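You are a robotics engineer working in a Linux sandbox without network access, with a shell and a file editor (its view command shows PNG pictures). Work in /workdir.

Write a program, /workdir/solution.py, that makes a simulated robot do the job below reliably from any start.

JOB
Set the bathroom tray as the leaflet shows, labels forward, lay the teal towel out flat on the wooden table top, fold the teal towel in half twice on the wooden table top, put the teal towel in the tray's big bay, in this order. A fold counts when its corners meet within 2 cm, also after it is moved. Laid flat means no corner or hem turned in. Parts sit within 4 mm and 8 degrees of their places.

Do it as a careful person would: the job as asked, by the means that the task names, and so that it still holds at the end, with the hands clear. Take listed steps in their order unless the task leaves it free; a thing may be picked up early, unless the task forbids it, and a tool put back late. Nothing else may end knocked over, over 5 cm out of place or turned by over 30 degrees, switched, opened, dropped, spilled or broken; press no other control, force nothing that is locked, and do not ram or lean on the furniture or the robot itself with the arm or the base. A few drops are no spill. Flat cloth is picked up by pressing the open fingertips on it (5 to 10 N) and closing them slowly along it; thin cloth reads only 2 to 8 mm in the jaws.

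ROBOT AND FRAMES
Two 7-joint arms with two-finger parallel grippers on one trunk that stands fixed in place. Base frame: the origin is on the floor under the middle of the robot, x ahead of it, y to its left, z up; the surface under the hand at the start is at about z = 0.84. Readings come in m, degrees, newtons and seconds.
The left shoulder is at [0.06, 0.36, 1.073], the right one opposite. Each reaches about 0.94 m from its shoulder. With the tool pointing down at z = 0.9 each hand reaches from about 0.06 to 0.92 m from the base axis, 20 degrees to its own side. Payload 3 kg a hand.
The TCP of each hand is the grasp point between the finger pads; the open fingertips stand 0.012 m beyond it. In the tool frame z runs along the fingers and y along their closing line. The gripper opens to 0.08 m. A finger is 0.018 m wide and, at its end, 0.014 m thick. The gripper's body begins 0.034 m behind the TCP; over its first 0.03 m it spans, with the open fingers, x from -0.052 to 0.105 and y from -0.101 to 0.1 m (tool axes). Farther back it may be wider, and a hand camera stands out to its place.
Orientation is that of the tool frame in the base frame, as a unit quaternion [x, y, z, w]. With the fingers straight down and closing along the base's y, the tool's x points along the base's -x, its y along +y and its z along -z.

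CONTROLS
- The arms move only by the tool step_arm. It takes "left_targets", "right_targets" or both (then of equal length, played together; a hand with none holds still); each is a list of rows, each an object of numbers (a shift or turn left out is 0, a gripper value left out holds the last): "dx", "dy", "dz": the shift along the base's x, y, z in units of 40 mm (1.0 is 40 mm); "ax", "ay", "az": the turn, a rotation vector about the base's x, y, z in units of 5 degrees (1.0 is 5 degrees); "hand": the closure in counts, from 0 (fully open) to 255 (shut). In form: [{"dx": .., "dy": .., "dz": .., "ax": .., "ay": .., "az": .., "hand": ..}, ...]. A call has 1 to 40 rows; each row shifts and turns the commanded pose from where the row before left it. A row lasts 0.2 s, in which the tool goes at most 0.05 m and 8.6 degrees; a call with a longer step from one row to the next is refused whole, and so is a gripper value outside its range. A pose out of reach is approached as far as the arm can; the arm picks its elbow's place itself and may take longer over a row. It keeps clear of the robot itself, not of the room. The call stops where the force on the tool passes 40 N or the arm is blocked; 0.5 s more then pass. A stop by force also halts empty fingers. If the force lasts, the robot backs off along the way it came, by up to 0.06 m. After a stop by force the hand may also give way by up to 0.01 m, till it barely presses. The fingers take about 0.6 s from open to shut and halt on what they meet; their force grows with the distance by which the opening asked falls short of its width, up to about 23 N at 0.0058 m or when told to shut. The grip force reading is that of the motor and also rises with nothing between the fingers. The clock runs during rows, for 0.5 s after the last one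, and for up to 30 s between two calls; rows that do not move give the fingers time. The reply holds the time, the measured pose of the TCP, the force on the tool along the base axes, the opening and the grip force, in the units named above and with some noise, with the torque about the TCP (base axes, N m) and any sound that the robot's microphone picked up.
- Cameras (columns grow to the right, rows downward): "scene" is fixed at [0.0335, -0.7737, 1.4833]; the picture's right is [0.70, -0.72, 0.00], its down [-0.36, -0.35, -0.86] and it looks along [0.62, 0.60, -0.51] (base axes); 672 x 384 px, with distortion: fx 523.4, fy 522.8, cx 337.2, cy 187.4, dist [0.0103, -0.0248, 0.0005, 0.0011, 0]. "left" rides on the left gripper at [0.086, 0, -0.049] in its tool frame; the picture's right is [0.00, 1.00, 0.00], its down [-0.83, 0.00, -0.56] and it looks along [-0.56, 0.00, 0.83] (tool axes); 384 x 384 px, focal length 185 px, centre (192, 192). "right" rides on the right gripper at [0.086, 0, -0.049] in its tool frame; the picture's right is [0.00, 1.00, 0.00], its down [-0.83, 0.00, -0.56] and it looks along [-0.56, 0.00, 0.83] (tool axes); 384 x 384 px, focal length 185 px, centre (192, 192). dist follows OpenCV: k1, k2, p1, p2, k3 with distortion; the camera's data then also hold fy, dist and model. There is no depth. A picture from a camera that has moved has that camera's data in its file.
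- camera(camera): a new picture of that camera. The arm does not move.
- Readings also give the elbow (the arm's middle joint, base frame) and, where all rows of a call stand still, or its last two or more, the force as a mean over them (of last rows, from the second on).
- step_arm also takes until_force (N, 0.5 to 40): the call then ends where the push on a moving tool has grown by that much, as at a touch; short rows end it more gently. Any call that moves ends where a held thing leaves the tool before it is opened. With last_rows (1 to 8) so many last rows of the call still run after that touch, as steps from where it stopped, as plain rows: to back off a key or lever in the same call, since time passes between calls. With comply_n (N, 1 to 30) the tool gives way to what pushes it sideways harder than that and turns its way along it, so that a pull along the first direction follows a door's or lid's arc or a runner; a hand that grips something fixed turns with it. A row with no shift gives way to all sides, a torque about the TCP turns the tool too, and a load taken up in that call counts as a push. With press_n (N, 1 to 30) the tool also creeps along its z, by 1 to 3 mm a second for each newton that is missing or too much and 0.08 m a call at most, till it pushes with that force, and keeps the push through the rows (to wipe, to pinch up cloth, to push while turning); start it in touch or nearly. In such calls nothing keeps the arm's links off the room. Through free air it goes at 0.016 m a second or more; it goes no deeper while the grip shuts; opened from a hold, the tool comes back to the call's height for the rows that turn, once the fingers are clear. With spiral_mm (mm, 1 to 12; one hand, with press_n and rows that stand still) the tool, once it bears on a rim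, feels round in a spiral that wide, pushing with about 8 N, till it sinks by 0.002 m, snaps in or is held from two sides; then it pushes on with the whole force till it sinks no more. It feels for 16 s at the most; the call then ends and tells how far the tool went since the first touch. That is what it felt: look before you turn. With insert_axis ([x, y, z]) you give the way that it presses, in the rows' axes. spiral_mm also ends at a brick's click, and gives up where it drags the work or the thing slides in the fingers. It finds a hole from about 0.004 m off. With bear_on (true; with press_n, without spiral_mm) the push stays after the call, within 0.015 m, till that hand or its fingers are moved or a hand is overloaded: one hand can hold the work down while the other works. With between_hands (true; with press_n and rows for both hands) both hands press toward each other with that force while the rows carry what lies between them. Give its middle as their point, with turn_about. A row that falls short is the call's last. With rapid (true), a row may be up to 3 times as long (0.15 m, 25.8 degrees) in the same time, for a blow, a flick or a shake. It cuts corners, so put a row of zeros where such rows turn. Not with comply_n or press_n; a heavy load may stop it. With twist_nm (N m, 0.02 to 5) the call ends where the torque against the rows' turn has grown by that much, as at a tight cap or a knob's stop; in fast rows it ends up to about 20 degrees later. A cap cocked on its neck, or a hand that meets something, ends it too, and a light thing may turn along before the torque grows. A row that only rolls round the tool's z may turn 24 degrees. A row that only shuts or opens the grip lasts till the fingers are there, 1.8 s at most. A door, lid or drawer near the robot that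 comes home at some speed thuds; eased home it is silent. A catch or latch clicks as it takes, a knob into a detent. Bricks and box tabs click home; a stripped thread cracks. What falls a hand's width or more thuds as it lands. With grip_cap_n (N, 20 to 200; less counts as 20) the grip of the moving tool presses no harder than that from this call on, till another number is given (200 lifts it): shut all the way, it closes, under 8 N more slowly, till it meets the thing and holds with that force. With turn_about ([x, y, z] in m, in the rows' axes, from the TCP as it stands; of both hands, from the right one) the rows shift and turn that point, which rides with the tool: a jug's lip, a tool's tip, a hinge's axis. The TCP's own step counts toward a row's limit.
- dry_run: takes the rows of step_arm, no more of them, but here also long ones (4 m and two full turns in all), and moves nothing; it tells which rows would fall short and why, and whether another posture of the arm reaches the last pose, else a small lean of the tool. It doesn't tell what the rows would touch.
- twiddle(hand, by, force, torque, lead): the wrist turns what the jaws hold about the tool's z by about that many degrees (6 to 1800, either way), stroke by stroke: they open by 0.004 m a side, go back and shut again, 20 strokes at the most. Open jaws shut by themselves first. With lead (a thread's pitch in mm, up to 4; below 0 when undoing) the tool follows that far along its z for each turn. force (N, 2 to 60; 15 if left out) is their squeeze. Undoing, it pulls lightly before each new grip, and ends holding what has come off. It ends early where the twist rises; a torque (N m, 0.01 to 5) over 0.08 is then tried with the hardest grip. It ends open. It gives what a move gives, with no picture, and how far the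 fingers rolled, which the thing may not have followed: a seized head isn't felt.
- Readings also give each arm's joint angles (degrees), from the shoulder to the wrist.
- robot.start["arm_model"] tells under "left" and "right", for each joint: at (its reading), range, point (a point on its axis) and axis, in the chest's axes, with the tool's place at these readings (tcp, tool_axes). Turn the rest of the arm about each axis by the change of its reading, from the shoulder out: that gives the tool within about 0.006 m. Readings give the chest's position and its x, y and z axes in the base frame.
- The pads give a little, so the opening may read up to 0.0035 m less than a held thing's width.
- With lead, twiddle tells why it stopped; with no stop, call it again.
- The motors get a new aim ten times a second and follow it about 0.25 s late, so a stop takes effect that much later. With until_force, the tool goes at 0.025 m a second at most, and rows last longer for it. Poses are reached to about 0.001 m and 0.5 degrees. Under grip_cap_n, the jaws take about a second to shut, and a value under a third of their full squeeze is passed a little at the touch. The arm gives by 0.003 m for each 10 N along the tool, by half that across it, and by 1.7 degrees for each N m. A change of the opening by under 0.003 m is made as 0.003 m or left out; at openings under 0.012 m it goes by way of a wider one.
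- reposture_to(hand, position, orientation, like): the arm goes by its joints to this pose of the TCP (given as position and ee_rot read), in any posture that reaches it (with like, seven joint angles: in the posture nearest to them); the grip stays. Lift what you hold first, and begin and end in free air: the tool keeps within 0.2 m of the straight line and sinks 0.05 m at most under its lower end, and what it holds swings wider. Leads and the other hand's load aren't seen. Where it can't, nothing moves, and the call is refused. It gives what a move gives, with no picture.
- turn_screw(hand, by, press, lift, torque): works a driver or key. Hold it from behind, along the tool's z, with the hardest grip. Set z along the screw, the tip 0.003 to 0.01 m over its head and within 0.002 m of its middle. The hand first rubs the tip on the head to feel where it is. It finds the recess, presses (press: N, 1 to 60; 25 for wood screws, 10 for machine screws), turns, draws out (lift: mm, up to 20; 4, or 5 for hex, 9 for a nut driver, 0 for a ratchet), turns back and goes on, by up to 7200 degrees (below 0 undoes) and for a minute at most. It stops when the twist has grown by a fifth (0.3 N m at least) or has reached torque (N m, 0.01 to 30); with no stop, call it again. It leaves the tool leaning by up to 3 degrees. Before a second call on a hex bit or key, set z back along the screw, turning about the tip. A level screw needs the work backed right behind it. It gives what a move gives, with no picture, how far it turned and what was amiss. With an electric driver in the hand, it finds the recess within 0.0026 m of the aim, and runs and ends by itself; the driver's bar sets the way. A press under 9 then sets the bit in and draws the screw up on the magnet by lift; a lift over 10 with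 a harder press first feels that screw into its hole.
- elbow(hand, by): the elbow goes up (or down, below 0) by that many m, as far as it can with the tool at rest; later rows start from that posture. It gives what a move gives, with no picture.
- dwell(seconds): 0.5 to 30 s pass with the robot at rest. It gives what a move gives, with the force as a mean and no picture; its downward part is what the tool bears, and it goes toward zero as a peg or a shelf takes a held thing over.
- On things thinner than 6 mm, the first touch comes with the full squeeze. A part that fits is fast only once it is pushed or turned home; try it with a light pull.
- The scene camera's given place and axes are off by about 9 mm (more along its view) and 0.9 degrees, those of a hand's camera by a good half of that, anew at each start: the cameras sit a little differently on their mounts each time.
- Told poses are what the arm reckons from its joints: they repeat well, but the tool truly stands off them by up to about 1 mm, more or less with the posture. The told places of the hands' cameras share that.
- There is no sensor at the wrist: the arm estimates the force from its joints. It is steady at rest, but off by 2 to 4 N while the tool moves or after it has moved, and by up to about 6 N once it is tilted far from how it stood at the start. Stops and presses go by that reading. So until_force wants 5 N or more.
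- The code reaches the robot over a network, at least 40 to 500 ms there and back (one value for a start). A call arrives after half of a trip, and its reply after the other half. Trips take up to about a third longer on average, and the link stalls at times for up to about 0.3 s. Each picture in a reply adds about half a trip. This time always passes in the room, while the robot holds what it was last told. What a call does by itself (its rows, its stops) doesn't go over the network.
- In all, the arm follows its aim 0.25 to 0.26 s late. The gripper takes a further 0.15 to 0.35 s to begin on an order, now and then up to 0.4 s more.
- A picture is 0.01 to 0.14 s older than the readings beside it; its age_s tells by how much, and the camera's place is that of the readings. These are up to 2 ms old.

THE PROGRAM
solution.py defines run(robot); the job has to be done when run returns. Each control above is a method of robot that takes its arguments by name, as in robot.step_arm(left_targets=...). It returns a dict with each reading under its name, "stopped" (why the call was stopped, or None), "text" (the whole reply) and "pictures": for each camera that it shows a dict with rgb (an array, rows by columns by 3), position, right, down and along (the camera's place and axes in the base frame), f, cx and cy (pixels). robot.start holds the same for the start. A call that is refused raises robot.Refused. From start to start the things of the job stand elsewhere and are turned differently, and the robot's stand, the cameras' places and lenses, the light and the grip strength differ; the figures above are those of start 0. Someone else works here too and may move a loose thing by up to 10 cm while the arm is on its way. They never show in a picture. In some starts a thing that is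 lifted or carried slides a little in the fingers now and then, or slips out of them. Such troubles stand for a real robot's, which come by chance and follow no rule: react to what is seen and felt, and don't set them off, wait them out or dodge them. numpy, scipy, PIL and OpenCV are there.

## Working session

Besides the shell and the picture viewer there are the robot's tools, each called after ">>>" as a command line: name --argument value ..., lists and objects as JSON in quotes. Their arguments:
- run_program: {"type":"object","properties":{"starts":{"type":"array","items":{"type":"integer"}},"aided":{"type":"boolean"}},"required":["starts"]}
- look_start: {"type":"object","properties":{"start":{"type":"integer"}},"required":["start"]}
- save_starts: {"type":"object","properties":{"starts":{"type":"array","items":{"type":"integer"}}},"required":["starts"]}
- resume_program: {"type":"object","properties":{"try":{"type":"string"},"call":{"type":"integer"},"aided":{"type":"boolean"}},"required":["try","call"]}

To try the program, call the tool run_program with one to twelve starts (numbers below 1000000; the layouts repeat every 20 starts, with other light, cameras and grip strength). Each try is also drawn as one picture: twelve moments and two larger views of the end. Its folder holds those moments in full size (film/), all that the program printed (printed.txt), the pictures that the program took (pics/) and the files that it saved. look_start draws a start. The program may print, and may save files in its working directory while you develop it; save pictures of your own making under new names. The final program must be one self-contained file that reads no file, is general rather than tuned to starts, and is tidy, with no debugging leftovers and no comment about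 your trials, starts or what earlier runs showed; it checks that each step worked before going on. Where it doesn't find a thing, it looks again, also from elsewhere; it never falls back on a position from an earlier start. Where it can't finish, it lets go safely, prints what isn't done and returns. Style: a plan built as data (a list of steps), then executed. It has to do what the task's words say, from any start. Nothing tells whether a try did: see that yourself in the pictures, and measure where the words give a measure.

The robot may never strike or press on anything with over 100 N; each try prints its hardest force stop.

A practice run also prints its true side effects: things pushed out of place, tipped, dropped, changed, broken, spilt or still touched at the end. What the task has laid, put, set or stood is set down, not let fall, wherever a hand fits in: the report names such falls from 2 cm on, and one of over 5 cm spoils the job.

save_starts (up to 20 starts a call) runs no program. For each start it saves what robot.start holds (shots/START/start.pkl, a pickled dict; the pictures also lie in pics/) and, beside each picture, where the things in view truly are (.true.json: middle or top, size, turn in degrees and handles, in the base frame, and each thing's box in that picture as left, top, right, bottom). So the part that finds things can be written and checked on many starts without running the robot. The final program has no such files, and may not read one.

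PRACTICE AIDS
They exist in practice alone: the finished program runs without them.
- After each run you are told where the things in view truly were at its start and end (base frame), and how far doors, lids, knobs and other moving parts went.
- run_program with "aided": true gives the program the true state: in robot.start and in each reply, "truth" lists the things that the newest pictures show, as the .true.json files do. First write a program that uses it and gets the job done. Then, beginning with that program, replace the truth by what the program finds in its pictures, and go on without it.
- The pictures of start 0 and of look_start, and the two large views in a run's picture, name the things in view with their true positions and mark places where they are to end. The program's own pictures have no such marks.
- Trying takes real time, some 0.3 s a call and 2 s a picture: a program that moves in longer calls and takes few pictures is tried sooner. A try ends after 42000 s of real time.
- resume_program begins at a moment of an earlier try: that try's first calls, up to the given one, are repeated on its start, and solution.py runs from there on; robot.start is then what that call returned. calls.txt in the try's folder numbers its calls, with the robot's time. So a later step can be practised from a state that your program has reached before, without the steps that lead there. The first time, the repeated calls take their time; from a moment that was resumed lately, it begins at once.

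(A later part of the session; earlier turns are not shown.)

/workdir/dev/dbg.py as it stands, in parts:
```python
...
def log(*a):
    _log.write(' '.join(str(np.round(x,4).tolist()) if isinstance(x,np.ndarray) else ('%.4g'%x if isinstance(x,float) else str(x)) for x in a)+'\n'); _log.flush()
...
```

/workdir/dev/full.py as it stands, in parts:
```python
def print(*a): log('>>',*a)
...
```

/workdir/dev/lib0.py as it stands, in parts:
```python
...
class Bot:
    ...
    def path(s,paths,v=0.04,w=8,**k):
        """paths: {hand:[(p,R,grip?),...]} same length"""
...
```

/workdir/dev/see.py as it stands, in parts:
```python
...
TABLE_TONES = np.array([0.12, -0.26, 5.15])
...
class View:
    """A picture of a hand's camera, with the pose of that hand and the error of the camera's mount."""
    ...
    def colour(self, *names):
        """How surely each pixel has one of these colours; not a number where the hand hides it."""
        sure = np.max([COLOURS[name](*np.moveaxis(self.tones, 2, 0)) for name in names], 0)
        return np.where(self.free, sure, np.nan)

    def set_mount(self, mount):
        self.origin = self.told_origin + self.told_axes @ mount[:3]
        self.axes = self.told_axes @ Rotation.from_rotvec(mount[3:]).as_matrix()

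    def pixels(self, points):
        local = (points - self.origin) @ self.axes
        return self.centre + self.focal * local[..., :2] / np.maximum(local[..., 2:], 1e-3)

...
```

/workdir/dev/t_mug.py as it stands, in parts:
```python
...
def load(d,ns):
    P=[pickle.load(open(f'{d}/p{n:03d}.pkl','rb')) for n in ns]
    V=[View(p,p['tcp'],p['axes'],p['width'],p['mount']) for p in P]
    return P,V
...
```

```bash
cd /workdir; cut -c1-230 runs/063_start1123/log.txt | head -60; echo ------; cut -c1-230 runs/063_start1134/log.txt | head -90
```

```text
tray left [0.5049, 0.0099, 0.84, 0.0253] [0.0016, 0.0031, 0.0068, 0.0144, -0.004, -0.0009]
 p4 loc orange bottle (0 0 0) 4
 p4 loc green bottle (0 0 0) -22
 p4 loc pink bottle (0 0 0) -0
 p4 loc mug (0 1 0)
 p4 loc soap NOT FOUND
   RAISE ['<module>:74', 'run:2258', 'run:2134', 'execute:2116', 'survey:1119']
>> setback: find the tray and its parts: the soap was not found
   at [541, -48, 1100, -185, 0, 0] [340, -500, 1179, 10, 0, 0] 0.0801 0.0801
tray left [0.5049, 0.0099, 0.84, 0.0253] [0.0016, 0.0031, 0.0068, 0.0144, -0.004, -0.0009]
 p9 loc orange bottle (0 0 0) 4
 p9 loc green bottle (0 0 0) -22
 p9 loc pink bottle (0 0 0) 0
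 p9 loc mug (0 1 0)
 p9 loc soap NOT FOUND
   RAISE ['<module>:74', 'run:2258', 'run:2134', 'execute:2116', 'survey:1119']
>> setback: find the tray and its parts: the soap was not found
   at [535, -48, 1099, -185, 0, 0] [340, -500, 1180, 10, 0, 0] 0.0801 0.0801
tray left [0.5049, 0.0099, 0.84, 0.0253] [0.0016, 0.0031, 0.0068, 0.0144, -0.004, -0.0009]
 p14 loc orange bottle (-1 0 0) 4
 p14 loc green bottle (0 1 0) -22
 p14 loc pink bottle (0 0 0) 0
 p14 loc mug (0 1 0)
 p14 loc soap NOT FOUND
   RAISE ['<module>:74', 'run:2258', 'run:2134', 'execute:2116', 'survey:1119']
>> setback: find the tray and its parts: the soap was not found
   at [536, -48, 1100, -185, 0, 0] [340, -500, 1180, 10, 0, 0] 0.0801 0.0801
tray left [0.5049, 0.0099, 0.84, 0.0253] [0.0016, 0.0031, 0.0068, 0.0144, -0.004, -0.0009]
 p19 loc orange bottle (-1 0 0) 4
 p19 loc green bottle (0 1 0) -22
 p19 loc pink bottle (0 0 0) 1
 p19 loc mug (0 1 0)
 p19 loc soap NOT FOUND
   RAISE ['<module>:74', 'run:2258', 'run:2134', 'execute:2116', 'survey:1119']
>> setback: find the tray and its parts: the soap was not found
   at [534, -48, 1100, -185, 0, 0] [339, -500, 1180, 10, 0, 0] 0.0801 0.0801
  straighten left [15.8, -53.6, -28.5, 141.3, -22.5, 88.9, -11.5] [-25.9, -45.3, -0.5, 142.7, -0.4, 82.6, -36.2]
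>> not done: find the tray and its parts, set the orange bottle, set the green bottle, set the pink bottle, set the soap dish, set the soap, set the mug, set the mug cover, check the tray, lay the towel flat, fold the towel once, 
END real 208
------
tray left [0.4564, 0.1095, 0.84, 0.2433] [-0.0035, -0.0053, -0.0002, -0.0002, 0.0017, 0.0048]
 p4 loc orange bottle (2 0 0) 7
 p4 loc green bottle (1 1 0) 9
 p4 loc pink bottle (2 0 0) -0
 p4 loc mug (1 0 0)
 p4 loc soap (1 0 0) 0
 p4 loc soap dish (2 0 0) 1
 p4 loc mug cover (1 -1 0)
>> done: find the tray and its parts
 p5 loc orange bottle (1 0 0) 7
t19 TRANSFER left orange bottle cost 0.8 yaw -129->-15 lean 0 to (26 99 6)
  took w 0.0209 [0.0, 0.1, -0.3, 0.1, -0.0, 0.1]
   NOTE ['stopped in row 4 (left hand): the held thing left the tool; the commanded pose is now the measured one'] w 0 0.0799
   RAISE ['set:1404', 'carry:1311', 'move:176', 'play:193']
>> setback: set the orange bottle: stopped in row 4 (left hand): the held thing left the tool; the commanded pose is now the measured one
   at [442, -39, 985, -123, 0, 0] [340, -500, 1180, 10, 0, 0] 0 0.0799
tray left [0.4564, 0.1095, 0.84, 0.2433] [-0.0035, -0.0053, -0.0002, -0.0002, 0.0017, 0.0048]
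 p10 loc green bottle (1 0 0) 8
 p10 loc pink bottle (2 0 0) -1
 p10 loc mug (1 0 0)
 p10 loc soap (1 0 0) 0
 p10 loc soap dish (1 0 0) 0
 p10 loc mug cover (1 -1 0)
 p10 loc orange bottle (2 0 0) 7
 p11 loc orange bottle (1 0 0) 7
t46 TRANSFER left orange bottle cost 0.8 yaw -122->-15 lean 0 to (26 99 6)
  took w 0.0209 [0.6, -0.3, 0.9, 0.2, -0.1, 0.1]
  landed [0.0, 0.0] -0.2
 p13 loc orange bottle (0 1 0) 2
 p14 loc pink bottle (1 -1 0) 0
t73 TRANSFER left pink bottle cost 0.3 yaw -25->-45 lean 0 to (90 -100 6)
  took w 0.0212 [0.0, 0.1, 0.1, 0.0, 0.1, -0.1]
   NOTE ['stopped in row 6 (left hand): the held thing left the tool; the commanded pose is now the measured one'] w 0 0.0799
   RAISE ['set:1404', 'carry:1311', 'move:176', 'play:193']
>> setback: set the orange bottle: stopped in row 6 (left hand): the held thing left the tool; the commanded pose is now the measured one
   at [547, 9, 950, -45, 0, 0] [340, -500, 1180, 10, 0, 0] 0 0.0799
tray left [0.4564, 0.1095, 0.84, 0.2433] [-0.0035, -0.0053, -0.0002, -0.0002, 0.0017, 0.0048]
 p19 loc orange bottle (0 1 0) 7
 p19 loc green bottle (1 0 0) 7
 p19 loc mug (1 0 0)
 p19 loc soap (1 0 0) 0
 p19 loc soap dish (1 0 0) 0
 p19 loc mug cover (2 -1 0)
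 p19 loc pink bottle ASKEW 89 to 82 true 90 err (1 0 2)
  straighten left [2.4, -48.9, -20.3, 141.9, -15.4, 85.5, -19.7] [-26.0, -45.2, -0.5, 142.5, -0.6, 82.7, -36.1]
tray right [0.4558, 0.1103, 0.84, -0.0685] [-0.0018, 0.0036, -0.0054, -0.0138, -0.0063, 0.0089]
Traceback (most recent call last):
  File "solution.py", line 2258, in run
    try: _run(robot)
         ~~~~^^^^^^^
  File "solution.py", line 2134, in run
    undone = execute(make_plan(setter, TowelFolder(arms, eyes, setter)))
  File "solution.py", line 2116, in execute
    plan[index].do()
    ~~~~~~~~~~~~~~^^
  File "solution.py", line 1397, in set
    transfer = self.approach(part)
  File "solution.py", line 2200, in g
    r=f(s,*a,**k)
  File "solution.py", line 1283, in approach
    lost = not (self.confirm(hand, part) or surveyed)
                ~~~~~~~~~~~~^^^^^^^^^^^^
  File "solution.py", line 1044, in confirm
    return lean > 30.0 or self.locate([self.eyes.look(hand)], part, self.places[part], 0.012 if lean < 15.0 else 0.003)
                          ~~~~~~~~~~~^^^^^^^^^^^^^^^^^^^^^^^^^^^^^^^^^^^^^^^^^^^^^^^^^^^^^^^^^^^^^^^^^^^^^^^^^^^^^^^^^^
  File "solution.py", line 1026, in locate
    return self.adopt(views, part, self.fits(views, part, [near], window), near[3])
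           ~~~~~~~~~~^^^^^^^^^^^^^^^^^^^^^^^^^^^^^^^^^^^^^^^^^^^^^^^^^^^^^^^^^^^^^^
  File "solution.py", line 2200, in g
    r=f(s,*a,**k)
  File "solution.py", line 1009, in adopt
    fits = [fit for fit in fits if fit[0] > 0.4 and fit[0] + fit[1] > 1.35]
                           ^^^^
  File "solution.py", line 1003, in fits
    hidden = self.hidden(views, part, place)
  File "solution.py", line 996, in hidden
    return [view.mask(*(corners for other, there in self.places.items() if other is not part and matters(view, other, there)
            ~~~~~~~~~^^^^^^^^^^^^^^^^^^^^^^^^^^^^^^^^^^^^^^^^^^^^^^^^^^^^^^^^^^^^^^^^^^^^^^^^^^^^^^^^^^^^^^^^^^^^^^^^^^^^^^^
  File "solution.py", line 996, in <genexpr>
    return [view.mask(*(corners for other, there in self.places.items() if other is not part and matters(view, other, there)
                                                                                                 ~~~~~~~^^^^^^^^^^^^^^^^^^^^
  File "solution.py", line 993, in matters
    nearer = np.linalg.norm((there - view.origin[[0, 1, 2, 2]])[:2]) < np.linalg.norm(place[:2] - view.origin[:2])
                             ~~~~~~^~~~~~~~~~~~~~~~~~~~~~~~~~~
ValueError: operands could not be broadcast together with shapes (6,) (4,) 

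END real 463
```

```bash
cd /workdir; cat dev/find.py; cat dev/t_survey.py
```

```text
TRAY_OUTLINE = slab(0.28, 0.30, 0.008)
BAY_OUTLINE = slab(0.264, 0.192) + [0.0, -0.046]
TRAY_FLOOR, STRIP_TOP, TRAY_RIM = 0.006, 0.0275, 0.030
STRIP_Y = 0.0985
HOLES = ((0.110, 0.017), (0.068, 0.017), (0.026, 0.017), (-0.028, 0.028))
CAP, LABEL_BAND, LABEL_HALF_ARC = disc(0.011), (0.0303, 0.0677), 68
BOTTLE_TINTS = {"orange": (0.6, -1.0), "green": (-1.2, -0.4), "pink": (1.8, 0.8)}
RIM_WEIGHT = {"orange": 0.5, "green": 0.7, "pink": 0.7, "blue": 0.5, "yellow": 1.5, "white": 0.5}
PAD_SIDE, PAD_TIP = 0.0091, 0.0092


@dataclass(frozen=True, eq=False)
class Part:
    """A part of the set. A bottle's turn is the way that its label faces."""
    name: str
    kind: str
    colour: str
    size: tuple  # length, width and height
    face: float  # the height at which its top edge shows
    grip: float  # the height of the TCP over its foot when it is held
    seat: tuple  # its place in the tray's frame, as the leaflet shows it
    sink: float  # how deep it goes into its seat

    @property
    def outline(self):
        return disc(self.size[0] / 2) if self.kind != "bar" else slab(*self.size[:2], 0.007)

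    @property
    def height(self):
        return self.size[2]

    @property
    def is_tall(self):
        return self.height > 0.05

    @property
    def top(self):
        """The height of the middle of its upper side."""
        return 0.0105 if self is DISH else self.height

    @property
    def held(self):
        """Its width between the fingers."""
        return 0.022 if self.kind == "bottle" else self.size[1]

    @property
    def opening(self):
        return self.held + (0.018 if self.is_tall else 0.014)

    def offsets(self, step):
        """The yaws against its turn at which the fingers can close on it."""
        return range(0, 360, 180 if self.kind == "bar" else step)

    def solids(self, place, lowest=0.0):
        levels = [((self.outline, lowest), (self.outline, self.height))]
        if self.kind == "bottle":
            levels = [((self.outline, lowest), (self.outline, 0.071), (CAP, 0.077)), ((CAP, 0.077), (CAP, self.face))]
        return [placed(solid(*level), place) for level in levels]

    def marks(self, view, place, hidden):
        """Points on those of the part's edges that show well in this view, and their normals in the picture."""
        def ring(outline, z):
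            return view.outline([placed(solid((outline, z)), place)], 2.5)

        def only(mark, keep):
            return mark[0][keep], mark[1][keep]

        tops = {"bottle": CAP, "cup": disc(0.0232), "bar": slab(self.size[0] - 0.0012, self.size[1] - 0.001, 0.007)}
        marks = [ring(tops.get(self.kind, self.outline), self.face)]
        if self.kind in ("bottle", "cup"):
            wall = view.outline(self.solids(place), 2.5)
            marks.append(only(wall, np.abs(local(wall[0], place)[:, 2] - 0.0595) < 0.0345))
        for z in LABEL_BAND if self.kind == "bottle" else ():
            arc = ring(self.outline, z)
            marks.append(only(arc, local(arc[0], place)[:, :2] @ unit(local(view.origin, place)[0, :2]) > 0.006))
        points, normals = (np.vstack(both) for both in zip(*marks))
        return only((points, normals), view.sample(hidden, view.pixels(points)[None])[0] < 0.5)

    def coat(self, view, place):
        """The pixels that show the part's outside."""
        covered = view.mask(*self.solids(place))
        if self.kind == "cup" and local(view.origin, place)[0, 2] > self.height:
            covered &= ~view.mask(placed(solid((disc(0.0232), self.height)), place))
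        return covered

    def colour_in(self, view):
        """How surely each pixel shows this part, with its label or its inside."""
        own = view.colour(self.colour)
        if self.kind == "bottle":
            return np.maximum(own, view.colour("label"))
        if self.kind == "cup":
            blobs = cv2.morphologyEx(np.uint8(own > 0.3), cv2.MORPH_CLOSE, np.ones((9, 9)))
            for blob in cv2.findContours(blobs, cv2.RETR_EXTERNAL, cv2.CHAIN_APPROX_SIMPLE)[0]:
                cv2.fillConvexPoly(blobs, cv2.convexHull(blob), 1)
            return np.maximum(own, cv2.erode(blobs, np.ones((3, 3))))
        return own


ORANGE, GREEN, PINK = (
    Part(f"{colour} bottle", "bottle", colour, (0.032, 0.032, 0.096), 0.095, 0.092, (x, STRIP_Y, TRAY_FLOOR, 180.0), 0.0215)
    for colour, (x, _) in zip(("orange", "green", "pink"), HOLES))
DISH = Part("soap dish", "bar", "white", (0.072, 0.046, 0.020), 0.020, 0.0212, (-0.1038, STRIP_Y, 0.0225, 90.0), 0.005)
SOAP = Part("soap", "bar", "yellow", (0.052, 0.030, 0.020), 0.0178, 0.0232, (-0.1038, STRIP_Y, 0.033, 90.0), 0.0095)
MUG = Part("mug", "cup", "blue", (0.054, 0.054, 0.082), 0.082, 0.076, (HOLES[3][0], STRIP_Y, TRAY_FLOOR, 0.0), 0.0215)
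COVER = Part("mug cover", "lid", "white", (0.060, 0.060, 0.016), 0.016, 0.016, (HOLES[3][0], STRIP_Y, 0.076, 0.0), 0.012)
PARTS = (ORANGE, GREEN, PINK, MUG, SOAP, DISH, COVER)


def local(points, place):
    """The points in the frame of a thing that stands at this place."""
    points = np.atleast_2d(points) - place[:3]
    return placed(points @ leaning(place[4:]) if is_askew(place) else points, (0.0, 0.0, 0.0, -place[3]))


def depth_inside(outline, xy):
    """How far the point lies inside the outline; negative outside."""
    return cv2.pointPolygonTest(np.float32(outline * 1000), (xy[0] * 1000.0, xy[1] * 1000.0), True) / 1000


class Chart:
    """A grid over a level patch of the room, for looking at pictures as from straight above."""

    def __init__(self, low, high, cell):
        self.low, self.cell = np.array(low, float), cell
        self.xy = np.stack(np.meshgrid(*(np.arange(a, b, cell) for a, b in zip(low, high)), indexing="ij"), -1)

    def of(self, view, image, z):
        return view.sample(image, view.pixels(np.dstack([self.xy, np.full(self.xy.shape[:2], z)])))

    def place(self, index):
        return self.low + np.asarray(index) * self.cell

    def mask(self, outline):
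        covered = np.zeros(self.xy.shape[:2], np.uint8)
        cv2.fillPoly(covered, [np.round((outline - self.low)[:, ::-1] / self.cell * 16).astype(np.int32)], 1, shift=4)
        return covered > 0


def spot_tray(view):
    """The tray's rough place, or None: a brown frame of its size with dark holes along one side."""
    chart, stencil = Chart((0.1, -0.6), (1.0, 0.6), 0.003), Chart((-0.225, -0.225), (0.226, 0.226), 0.003)
    brown = np.nan_to_num(chart.of(view, view.colour("brown"), TABLE + STRIP_TOP), nan=0.4)
    scores = []
    for turn in range(-44, 45, 4):
        inner, frame, outer = (stencil.mask(turned(slab(0.28 + k, 0.30 + k), turn)) for k in (-0.04, 0.0, 0.03))
        template = (frame & ~inner) / (frame & ~inner).sum() - (outer & ~frame) / (outer & ~frame).sum()
        match = cv2.filter2D(brown, -1, template.astype(np.float32), borderType=cv2.BORDER_CONSTANT)
        scores.append((match.max(), *chart.place(np.unravel_index(match.argmax(), match.shape)), TABLE, turn))
    return np.array(max(scores)[1:]) if max(scores)[0] > 0.45 else None


def pad_marks(view):
    """Points on the outer edges and tips of the dark finger pads, and their normals in the picture."""
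    half, spread = view.opening / 2, np.linspace(0.0, 1.0, 6)
    side = np.c_[np.full(6, 0.009), np.full(6, half + PAD_SIDE), 0.007 - 0.010 * spread]
    tip = np.c_[np.full(6, 0.009), half + 0.002 + 0.005 * spread, np.full(6, PAD_TIP)]
    points = np.vstack([side, side * [1, -1, 1], tip, tip * [1, -1, 1]])
    return view.tcp + points @ view.tool.T, np.repeat([[1.0, 0.0], [-1.0, 0.0], [0.0, -1.0], [0.0, -1.0]], 6, 0)


def fit_tray(views, tray, mount=None, reaches=(20, 12, 6, 4, 3, 2)):
    """Fits the tray's place to its edges, and the camera's mount too if a guess of it is given.

    Returns the place, the mount and the share of the holes' rims that was met."""
    rims = [solid((disc(radius) + [x, STRIP_Y], STRIP_TOP)) for x, radius in HOLES]
    frame = solid((TRAY_OUTLINE, 0.001), (TRAY_OUTLINE, TRAY_RIM - 0.002))
    x = np.r_[tray[0], tray[1], tray[3], 0.0, 0.0, [] if mount is None else mount]
    scale = np.r_[0.001, 0.001, 0.3, 1.0, 1.0, [0.001] * 3, [0.003] * 3][:len(x)]
    darks = [-np.log(view.rgb[..., 1] + 15.0) for view in views]
    images = [(np.where(view.free & (view.colour("white", "blue", "pink", "green") < 0.3), dark, np.nan), view.colour("brown"))
              for view, dark in zip(views, darks)]

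    def adopt(x):
        for view in views if mount is not None else ():
            view.set_mount(x[5:])
        return np.array([x[0], x[1], TABLE, x[2]])

    def errors(x):
        place = adopt(x)
        gaps = [np.sum((view.pixels(points if kind == "pad" else placed(points, place)) - found) * normals, 1)
                + {"rim": x[3], "frame": x[4], "pad": x[3]}[kind] for view, kind, points, normals, found, _ in marks]
        return np.concatenate([gap * mark[5] for gap, mark in zip(gaps, marks)] + [x[3:] / scale[3:] / 5])

    for reach in reaches:
        place, marks, in_sight = adopt(x), [], 0
        for view, dark, (rim_image, frame_image) in zip(views, darks, images):
            shapes = [("frame", frame_image, min(1.0, reach / 14) ** 2, view.outline([placed(frame, place)], 5.0))]
            if reach <= 6:
                shapes += [("rim", rim_image, 1.0, view.outline([placed(rim, place)], 2.0)) for rim in rims]
            if reach <= 4 and mount is not None:
                shapes.append(("pad", np.maximum(dark, -4.3), 1.0, pad_marks(view)))
            for kind, image, weight, (points, normals) in shapes:
                found, fall, seen = view.edges(image, points, normals, 2 * reach if kind == "pad" else reach)
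                clear = fall > 0.12
                in_sight += seen.sum() * (kind == "rim")
                marks.append((view, kind, (points if kind == "pad" else local(points, place))[clear], normals[clear],
                              found[clear], math.sqrt(weight) * np.minimum(fall[clear] / 0.4, 1.0)))
        x = optimize.least_squares(errors, x, loss="cauchy", f_scale=reach / 6, x_scale=scale, max_nfev=15).x
    on_rim = np.concatenate([np.full(len(mark[2]), mark[1] == "rim") for mark in marks])
    met = np.sum(np.abs(errors(x)[:len(on_rim)][on_rim]) < 0.5)
    return adopt(x), x[5:], met / max(in_sight, 60)


def spot_part(views, part, chart, base, hidden):
    """The likeliest few rough places of the part on the chart.

    For each view, hidden marks the pixels that other things take up."""
    size = np.abs(part.outline).max() + 0.02
    size -= size % chart.cell
    stencil = Chart((-size, -size), (size + 1e-4, size + 1e-4), chart.cell)
    top = CAP if part.kind == "bottle" else part.outline
    levels = [(top, 1.0), (part.outline, 0.75), (part.outline, 0.4)] if part.is_tall else [(top, 1.0)]
    images = [[np.where(mask, np.nan, image) for image in (view.colour(part.colour), part.colour_in(view))]
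              for view, mask in zip(views, hidden)]

    def layer(which, share):
        seen = np.array([chart.of(view, image[which], base + share * part.height) for view, image in zip(views, images)])
        return (np.nansum(seen, 0) + 0.003) / (np.isfinite(seen).sum(0) + 0.01)

    def mean_over(image, mask):
        return cv2.filter2D(np.float32(image), -1, np.float32(mask / mask.sum()))

    layers = [layer(int(part.kind == "cup" or share < 0.7), share) for _, share in levels]
    turns, matches = range(0, 180, 10) if part.kind == "bar" else [0], []
    for turn in turns:
        match = np.mean([mean_over(image, stencil.mask(turned(outline, turn)))
                         for image, (outline, _) in zip(layers, levels)], 0)
        if len(levels) == 1:
            inside = stencil.mask(turned(top, turn))
            match -= mean_over(layers[0], ndimage.binary_dilation(inside, iterations=round(0.008 / chart.cell)) & ~inside)
        matches.append(match)
    best, places = np.max(matches, 0), []
    while len(places) < 5 and best.max() > 0.3:
        index = np.unravel_index(best.argmax(), best.shape)
        places.append(np.r_[chart.place(index), base, turns[np.argmax([match[index] for match in matches])]])
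        best[np.linalg.norm(chart.xy - places[-1][:2], axis=2) < 0.6 * part.size[1]] = 0.0
    return places


def likeness(views, part, place, hidden):
    """How well the part's silhouette at this place sets its colour off from what is around it, from 0 to 1."""
    sums = np.zeros((3, 2))
    for view, mask in zip(views, hidden):
        whole, inside = (view.mask(*part.solids(place, lowest)) for lowest in (0.0, 0.3 * part.height))
        around = ndimage.binary_dilation(whole, iterations=6) & ~ndimage.binary_dilation(whole, iterations=1)
        own, cap = view.colour(part.colour), view.mask(part.solids(place)[-1])
        for k, (zone, image) in enumerate(((inside, part.colour_in(view)), (cap, own), (around, own))):
            values = image[zone & view.free & ~mask]
            sums[k] += values.sum(), len(values)
    inside, cap, around = sums[:, 0] / (sums[:, 1] + (30, 10, 10))
    return (min(inside, 1.5 * cap) if part.kind == "bottle" else inside) - around


class Template:
    """The edges by which a part at about this place is known in these views: sharp ones, and the rim of its colour."""

    def __init__(self, views, part, place, hidden, lowest=0.0):
        self.sharp = [(view, *part.marks(view, place, mask)) for view, mask in zip(views, hidden)]
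        self.rims = [(view, *view.outline(part.solids(place, lowest), 2.5), np.where(mask, np.nan, part.colour_in(view)))
                     for view, mask in zip(views, hidden)]

    def scores(self, moved):
        """How sharp the edges are, and how well the colour's rim is met, for each of the ways in which the points are moved."""
        sharp, rim = [], []
        for view, points, normals in self.sharp:
            if len(points):
                pixels = view.pixels(moved(points))
                slope = sum(view.sample(view.slopes[k], pixels) * normals[:, k, None] for k in (0, 1))
                sharp.append(np.nan_to_num(np.sqrt(np.linalg.norm(slope, axis=2) + 0.05), nan=0.4))
        for view, points, normals, colour in self.rims:
            pixels = view.pixels(moved(points))
            rim.append(np.nan_to_num(view.sample(colour, pixels - 1.5 * normals) - view.sample(colour, pixels + 1.5 * normals), nan=0.2))
        rim = np.hstack(rim)
        sharp = np.hstack([np.zeros((len(rim), 5)), *sharp])
        return sharp.mean(1), rim.mean(1)


def grid(*ticks):
    return np.stack(np.meshgrid(*ticks, indexing="ij"), -1).reshape(-1, len(ticks))


def fit_part(views, part, place, hidden, window=0.012):
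    """Shifts and turns the part to where its edges best meet those of the pictures; also tells how sharp they are."""
    place = place.copy()
    for step, count in ((0.001, round(window / 0.001)), (0.0005, 3), (0.0002, 3)):
        ticks = np.arange(-count, count + 1) * step
        shifts, template = grid(ticks, ticks, [0.0]), Template(views, part, place, hidden, 0.25 * part.height)
        options = []
        for turn in np.arange(-3, 4) * step * 2000 if part.kind == "bar" else [0.0]:
            sharp, rim = template.scores(lambda points: placed(points - place[:3], (*place[:3], turn)) + shifts[:, None])
            score = sharp + RIM_WEIGHT[part.colour] * rim - 2e-4 * np.linalg.norm(shifts, axis=1) - 1e-7 * abs(turn)
            options.append((score.max(), sharp[score.argmax()], *shifts[score.argmax()], turn))
        place += max(options)[2:]
    return place, max(options)[1]


def climb(score, place, part, scales):
    """Shifts the part and turns it about its middle, in ever smaller steps, while its score rises."""
    steps, best = np.diag([0.001, 0.001, 0.001, 2.0 * (part.kind == "bar"), 2.0, 2.0]), score(place)
    middle = np.array([[0.0, 0.0, part.height / 2]])
    for scale, step in itertools.product(scales, np.vstack([steps, -steps])):
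        while True:
            moved = place + scale * step
            moved[:3] += scale * step[:3] + (placed(middle, place) - placed(middle, moved))[0]
            if np.linalg.norm(moved[4:]) > 105.0 or (value := score(moved)) <= best:
                break
            place, best = moved, value
    return best, tuple(place)


def sunk(part, place):
    """How deep the part would reach into the table."""
    return max(TABLE - np.vstack(part.solids(place))[:, 2].min(), 0.0)


def spot_askew(views, part, chart, hidden):
    """The few places and leans at which the part's silhouettes best cover its colour."""
    own = [np.where(mask, np.nan, view.colour(part.colour)) for view, mask in zip(views, hidden)]
    coats = [np.maximum(image, part.colour_in(view)) if part.kind == "bottle" else image for view, image in zip(views, own)]
    gains = [np.nan_to_num(2.0 * coat - 1.0) / (part.size[0] * max(part.size[1:]) * len(views)) for coat in coats]
    heights = TABLE + np.arange(0.012, 0.055, 0.008)
    layers = [np.mean([np.nan_to_num(chart.of(view, image, z), nan=0.3) for view, image in zip(views, own)], 0) for z in heights]
    body, found = ndimage.gaussian_filter(layers, (0, 5, 5)), []

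    def cover(place):
        areas = [gain[part.coat(view, place)].sum() * (np.linalg.norm(view.origin - middle) / view.focal) ** 2 for view, gain in zip(views, gains)]
        return sum(areas) - 30 * sunk(part, place)

    while len(found) < 3 and body.max() > 0.3:
        level, *index = np.unravel_index(body.argmax(), body.shape)
        middle = np.r_[chart.place(index), heights[level]]
        body[:, np.linalg.norm(chart.xy - middle[:2], axis=2) < 0.07] = 0.0
        starts = [np.r_[middle - leaning(tilt * towards(angle))[:, 2] * part.height / 2, 1.5 * angle, tilt * towards(angle)]
                  for tilt in ((45.0, 88.0) if part.is_tall else (25.0,)) for angle in range(0, 360, 45)]
        found.append(np.array(max(climb(cover, start, part, (8, 4, 2, 1)) for start in starts)[1]))
    return found


def fit_askew(views, part, place, hidden):
    """Like fit_part, for a part that may lean or lie any way."""
    for scales in ((2, 1, 1), (1, 0.5, 0.5)):
        template, origin = Template(views, part, place, hidden), place

        def scores(moved):
            return np.ravel(template.scores(lambda points: placed(local(points, origin), moved)[None]))

        place = np.array(climb(lambda moved: scores(moved) @ (1.0, RIM_WEIGHT[part.colour]) - 30 * sunk(part, moved), place, part, scales)[1])
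    return place, scores(place)[0]


def label_band(view, part, place, hidden):
    """For each degree round the bottle: how squarely the camera sees it, how much it looks like paper, and its tint."""
    outward = disc(1.0, 360)
    wall = np.array([np.c_[place[:2] + 0.016 * outward, np.full(360, place[2] + z)]
                     for z in np.linspace(LABEL_BAND[0] + 0.004, LABEL_BAND[1] - 0.005, 12)])
    sight = view.origin - wall[6]
    layers = np.dstack([view.colour("label") - view.colour(part.colour), view.tones[..., :2] @ BOTTLE_TINTS[part.colour]])
    band = view.sample(np.where(hidden[..., None], np.nan, layers), view.pixels(wall))
    seen = np.isfinite(band).all(2)
    paper, tint = (np.where(seen[..., None], band, 0.0).sum(0) / np.maximum(seen.sum(0), 1)[:, None]).T
    facing = np.sum(sight[:, :2] * outward, 1) / np.linalg.norm(sight, axis=1)
    return np.maximum(facing - 0.2, 0.0) / np.linalg.norm(sight, axis=1) * (seen.sum(0) >= 8), paper, tint


def label_heading(views, part, place, hidden):
    """The way that the bottle's label faces, and whether an upright edge of it was seen squarely."""
    angles = np.arange(360.0)
    bands = [label_band(view, part, fit_part([view], part, place, [mask], 0.003)[0], mask) for view, mask in zip(views, hidden)]
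    votes = sum(weight * (paper - 0.15) for weight, paper, _ in bands)
    match = np.sign(LABEL_HALF_ARC - np.abs(wrap(angles[:, None] - angles))) @ votes
    rough = heading(disc(1.0, 360)[match >= match.max() - 0.02 * np.abs(votes).sum()].sum(0))
    edges = {-1: [], 1: []}
    for (weight, _, tint), side in itertools.product(bands, edges):
        step = side * sum(np.roll(tint, -k) - np.roll(tint, k) for k in range(1, 11)) / 10
        weight = np.minimum(np.roll(weight, 10), np.roll(weight, -10))
        offset = wrap(angles - rough - side * LABEL_HALF_ARC)
        best = np.argmax(ndimage.gaussian_filter1d(step * (weight > 0.05), 2.0, mode="wrap") * (np.abs(offset) <= 25))
        if step[best] > 0.2 and weight[best] > 0.3 and abs(offset[best]) < 25:
            edges[side].append((offset[best], weight[best] ** 2))
    offsets = [np.average([o for o, _ in seen], weights=[w for _, w in seen]) for seen in edges.values() if seen]
    return (rough + np.mean(offsets), True) if offsets else (rough, False)
import sys,os
sys.argv,args=sys.argv[:1],sys.argv[1:]
os.environ['OMP_NUM_THREADS']='1'
exec(open('dev/t_mug.py').read().split("if __name__")[0])
from multiprocessing import Pool
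def one(d):
  try:
    P,V=load(d,(1,2,3,4))
  except Exception as e: return None
  if any(p['hand']!='left' or p.get('caller')!='view_tray' for p in P): return None
  s=TraySetter(None,None)
  tray=spot_tray(V[0]); s.tray,mount,met=fit_tray(V,tray,np.zeros(6)); s.first_tray=s.tray
  out=[d[5:],'%.2f'%met]
  for part in PARTS:
    rec=[]
    ad=s.adopt
    def adopt(views,part,fits,turn=None):
        fits=list(fits); rec.extend(sorted(((f[0],f[1],f[2]) for f in fits),key=lambda f:-f[0]-f[1])); return ad(views,part,fits,turn)
    s.adopt=adopt
    ok=s.search(V,part,None); del s.adopt
    t=None
    for p in P: t=p['truth'].get(NM[part],t)
    e=np.linalg.norm(s.places[part][:2]-t['centre'][:2])*1e3 if ok and t else -1
    out.append('%s:%.0f(%.2f %.2f|%.2f)'%(part.name[:2],e,*(rec[0][:2] if rec else (0,0)),max([r[0]+r[1] for r in rec if r[0]>.4 and np.linalg.norm(r[2][:2]-rec[0][2][:2])>.006],default=0)))
  return ' '.join(out)
with Pool(4) as pool:
  for r in pool.map(one,args):
    if r: print(r)
```

```bash
cd /workdir; python3 - <<'EOF'
import pickle,cv2,numpy as np
ims=[pickle.load(open('runs/063_start1123/p%03d.pkl'%n,'rb'))['rgb'][:,:,::-1] for n in (1,2,3,4)]
cv2.imwrite('v/a.png',np.hstack(ims))
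EOF
```

```text
(no output)
```

View /workdir/v/a.png

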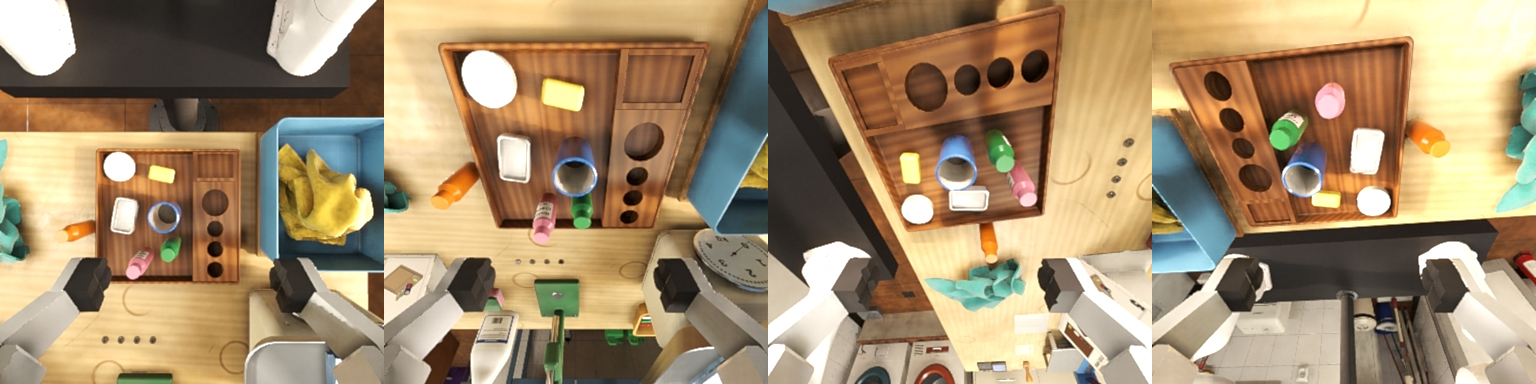

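```bash
cd /workdir; cat dev/t_mug.py | head -20; cat > dev/t_soap.py <<'EOF'
import sys,os
sys.argv,args=sys.argv[:1],sys.argv[1:]
exec(open('dev/t_mug.py').read().split("if __name__")[0])
for d in args:
    P,V=load(d,(1,2,3,4))
    for p,v in zip(P,V):
        t=p['truth']['lemon soap']; c=np.r_[t['centre'][:2],t['centre'][2]+.009]
        v.set_mount(pickle.load(open(d+'/p005.pkl','rb'))['mount']) if os.path.exists(d+'/p005.pkl') else 0
        u=np.round(v.pixels(c)).astype(int); sl=np.s_[u[1]-2:u[1]+3,u[0]-2:u[0]+3]
        logs=np.log(cv2.GaussianBlur(v.rgb,(0,0),.6)+4); T=np.dstack([logs[...,0]-logs[...,1],logs[...,2]-logs[...,1],logs[...,1]]); w=v.free&np.all(np.abs(T-TABLE_TONES)<[.1,.16,.6],2)
        print(d[-4:],v.rgb[sl].mean((0,1)).round(),v.tones[sl].mean((0,1)).round(2),'yellow %.2f'%np.nanmean(v.colour('yellow')[sl]),'table',np.median(T[w],0).round(2),w.sum())
EOF
python3 dev/t_soap.py runs/063_start1123 runs/063_start1120 runs/063_start1121; python3 dev/t_survey.py runs/063_start1123
```

```text
import sys,pickle,glob
src=''.join(open(f'dev/{n}.py').read() for n in ('core','see','find','room','tray'))
exec(src)
NM=dict(zip(PARTS,['shampoo refill','shower gel refill','body lotion refill','tooth mug','lemon soap','china soap dish','mug cover']))
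def load(d,ns):
    P=[pickle.load(open(f'{d}/p{n:03d}.pkl','rb')) for n in ns]
    V=[View(p,p['tcp'],p['axes'],p['width'],p['mount']) for p in P]
    return P,V
if __name__=='__main__':
  for d in sys.argv[1:]:
    P,V=load(d,(1,2,3,4))
    s=TraySetter(None,None)
    tray=spot_tray(V[0]); s.tray,mount,met=fit_tray(V,tray,np.zeros(6)); s.first_tray=s.tray
    for part in PARTS[:3]: s.search(V,part,None)
    part=MUG
    chart, hidden = Chart(s.tray[:2] + (-0.19, -0.42), s.tray[:2] + (0.26, 0.2), 0.002), s.hidden(V, part)
    sp=spot_part(V, part, chart, TABLE + 0.003, hidden)
    t=P[-1]['truth'][NM[part]]['centre']
    print(d,met,t)
    for like,sh,pl,h in s.fits(V,part,sp,0.012): print('  ',round(like,2),round(sh,2),np.round(pl,4))
1123 [255. 255. 168.] [-0.11 -0.09  0.18] yellow 0.08 table [ 0.13 -0.3   5.38] 19862
1123 [255. 255. 179.] [-0.12 -0.03  0.23] yellow 0.00 table [ 0.14 -0.31  5.33] 42754
1123 [255. 255. 178.] [-0.12 -0.04  0.21] yellow 0.00 table [ 0.14 -0.3   5.35] 32624
1123 [255. 255. 196.] [-0.08  0.04  0.17] yellow 0.00 table [ 0.09 -0.3   5.38] 23602
1120 [223. 202.  97.] [-0.03 -0.49  0.18] yellow 1.00 table [ 0.13 -0.25  5.15] 17079
1120 [211. 191.  93.] [-0.04 -0.45  0.23] yellow 1.00 table [ 0.14 -0.26  5.04] 41882
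1120 [231. 210. 100.] [-0.05 -0.47  0.24] yellow 1.00 table [ 0.15 -0.26  5.12] 36975
1120 [211. 191.  88.] [-0.03 -0.56  0.22] yellow 1.00 table [ 0.13 -0.24  5.05] 37341
1121 [207. 188.  75.] [-0.03 -0.57  0.12] yellow 1.00 table [ 0.13 -0.28  5.14] 25378
1121 [236. 219. 109.] [-0.05 -0.38  0.27] yellow 1.00 table [ 0.12 -0.27  5.14] 46263
1121 [218. 200.  89.] [-0.03 -0.46  0.16] yellow 1.00 table [ 0.12 -0.28  5.15] 30879
1121 [242. 223.  98.] [-0.03 -0.54  0.16] yellow 1.00 table [ 0.11 -0.26  5.26] 35842
063_start1123 0.97 or:0(0.60 1.17|0.00) gr:0(0.75 1.25|0.00) pi:0(0.86 1.18|0.00) mu:1(0.64 1.38|0.00) so:-1(0.00 0.00|0.00) so:0(0.82 1.67|1.69) mu:0(0.96 1.48|0.00)
```

```bash
cd /workdir; ls shots | tr '\n' ' '; cat > dev/t_light.py <<'EOF'
import sys,os
exec(open('dev/t_mug.py').read().split("if __name__")[0])
out=[]
for d in sorted(glob.glob('runs/0[3-6]*_start*')):
    try: p=pickle.load(open(d+'/p002.pkl','rb'))
    except Exception: continue
    if p.get('caller')!='view_tray' or p['hand']!='left' or 'lemon soap' not in p['truth']: continue
    v=View(p,p['tcp'],p['axes'],p['width'],p['mount'])
    try: v.set_mount(pickle.load(open(d+'/p005.pkl','rb'))['mount'])
    except Exception: pass
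    t=p['truth']['lemon soap']; c=np.r_[t['centre'][:2],t['centre'][2]+.009]
    u=np.round(v.pixels(c)).astype(int); sl=np.s_[u[1]-2:u[1]+3,u[0]-2:u[0]+3]
    logs=np.log(cv2.GaussianBlur(v.rgb,(0,0),.6)+4); T=np.dstack([logs[...,0]-logs[...,1],logs[...,2]-logs[...,1],logs[...,1]]); w=v.free&np.all(np.abs(T-TABLE_TONES)<[.1,.16,.6],2)
    out.append((np.median(T[w],0)[2],d[5:],v.rgb[sl].mean((0,1)).round(),'%.2f'%np.nanmean(v.colour('yellow')[sl]),np.median(T[w],0).round(2)))
out.sort(key=lambda r:r[0]); print(len(out),np.percentile([r[0] for r in out],[0,5,25,50,75,95,100]).round(2))
for r in out[:4]+out[-12:]: print(*r[1:])
EOF
python3 dev/t_light.py
```

```text
0 1 10 11 12 13 14 15 16 17 18 19 2 3 4 5 6 7 8 9 92 [4.89 4.96 5.04 5.1  5.17 5.27 5.35]
057_start1051 [171. 166.  90.] 1.00 [ 0.09 -0.22  4.89]
035_start607 [181. 171.  83.] 1.00 [ 0.11 -0.28  4.91]
035_start616 [195. 179.  83.] 1.00 [ 0.14 -0.25  4.92]
056_start902 [184. 175.  86.] 1.00 [ 0.1  -0.24  4.94]
063_start1128 [231. 220. 135.] 0.86 [ 0.11 -0.25  5.22]
035_start603 [234. 224. 132.] 1.00 [ 0.09 -0.2   5.22]
057_start1049 [243. 230. 136.] 1.00 [ 0.11 -0.25  5.23]
063_start1125 [253. 241. 136.] 1.00 [ 0.1  -0.23  5.23]
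063_start1129 [251. 229. 139.] 1.00 [ 0.14 -0.24  5.25]
062_start1093 [254. 240. 132.] 1.00 [ 0.1  -0.24  5.26]
054_start809 [251. 238. 144.] 0.86 [ 0.11 -0.26  5.27]
057_start1040 [249. 241. 150.] 1.00 [ 0.08 -0.2   5.27]
056_start906 [255. 246. 168.] 0.79 [ 0.11 -0.2   5.29]
056_start917 [255. 254. 165.] 0.89 [ 0.09 -0.23  5.3 ]
063_start1123 [255. 255. 179.] 0.00 [ 0.14 -0.31  5.33]
048_start705 [255. 255. 167.] 1.00 [ 0.1  -0.19  5.35]
```

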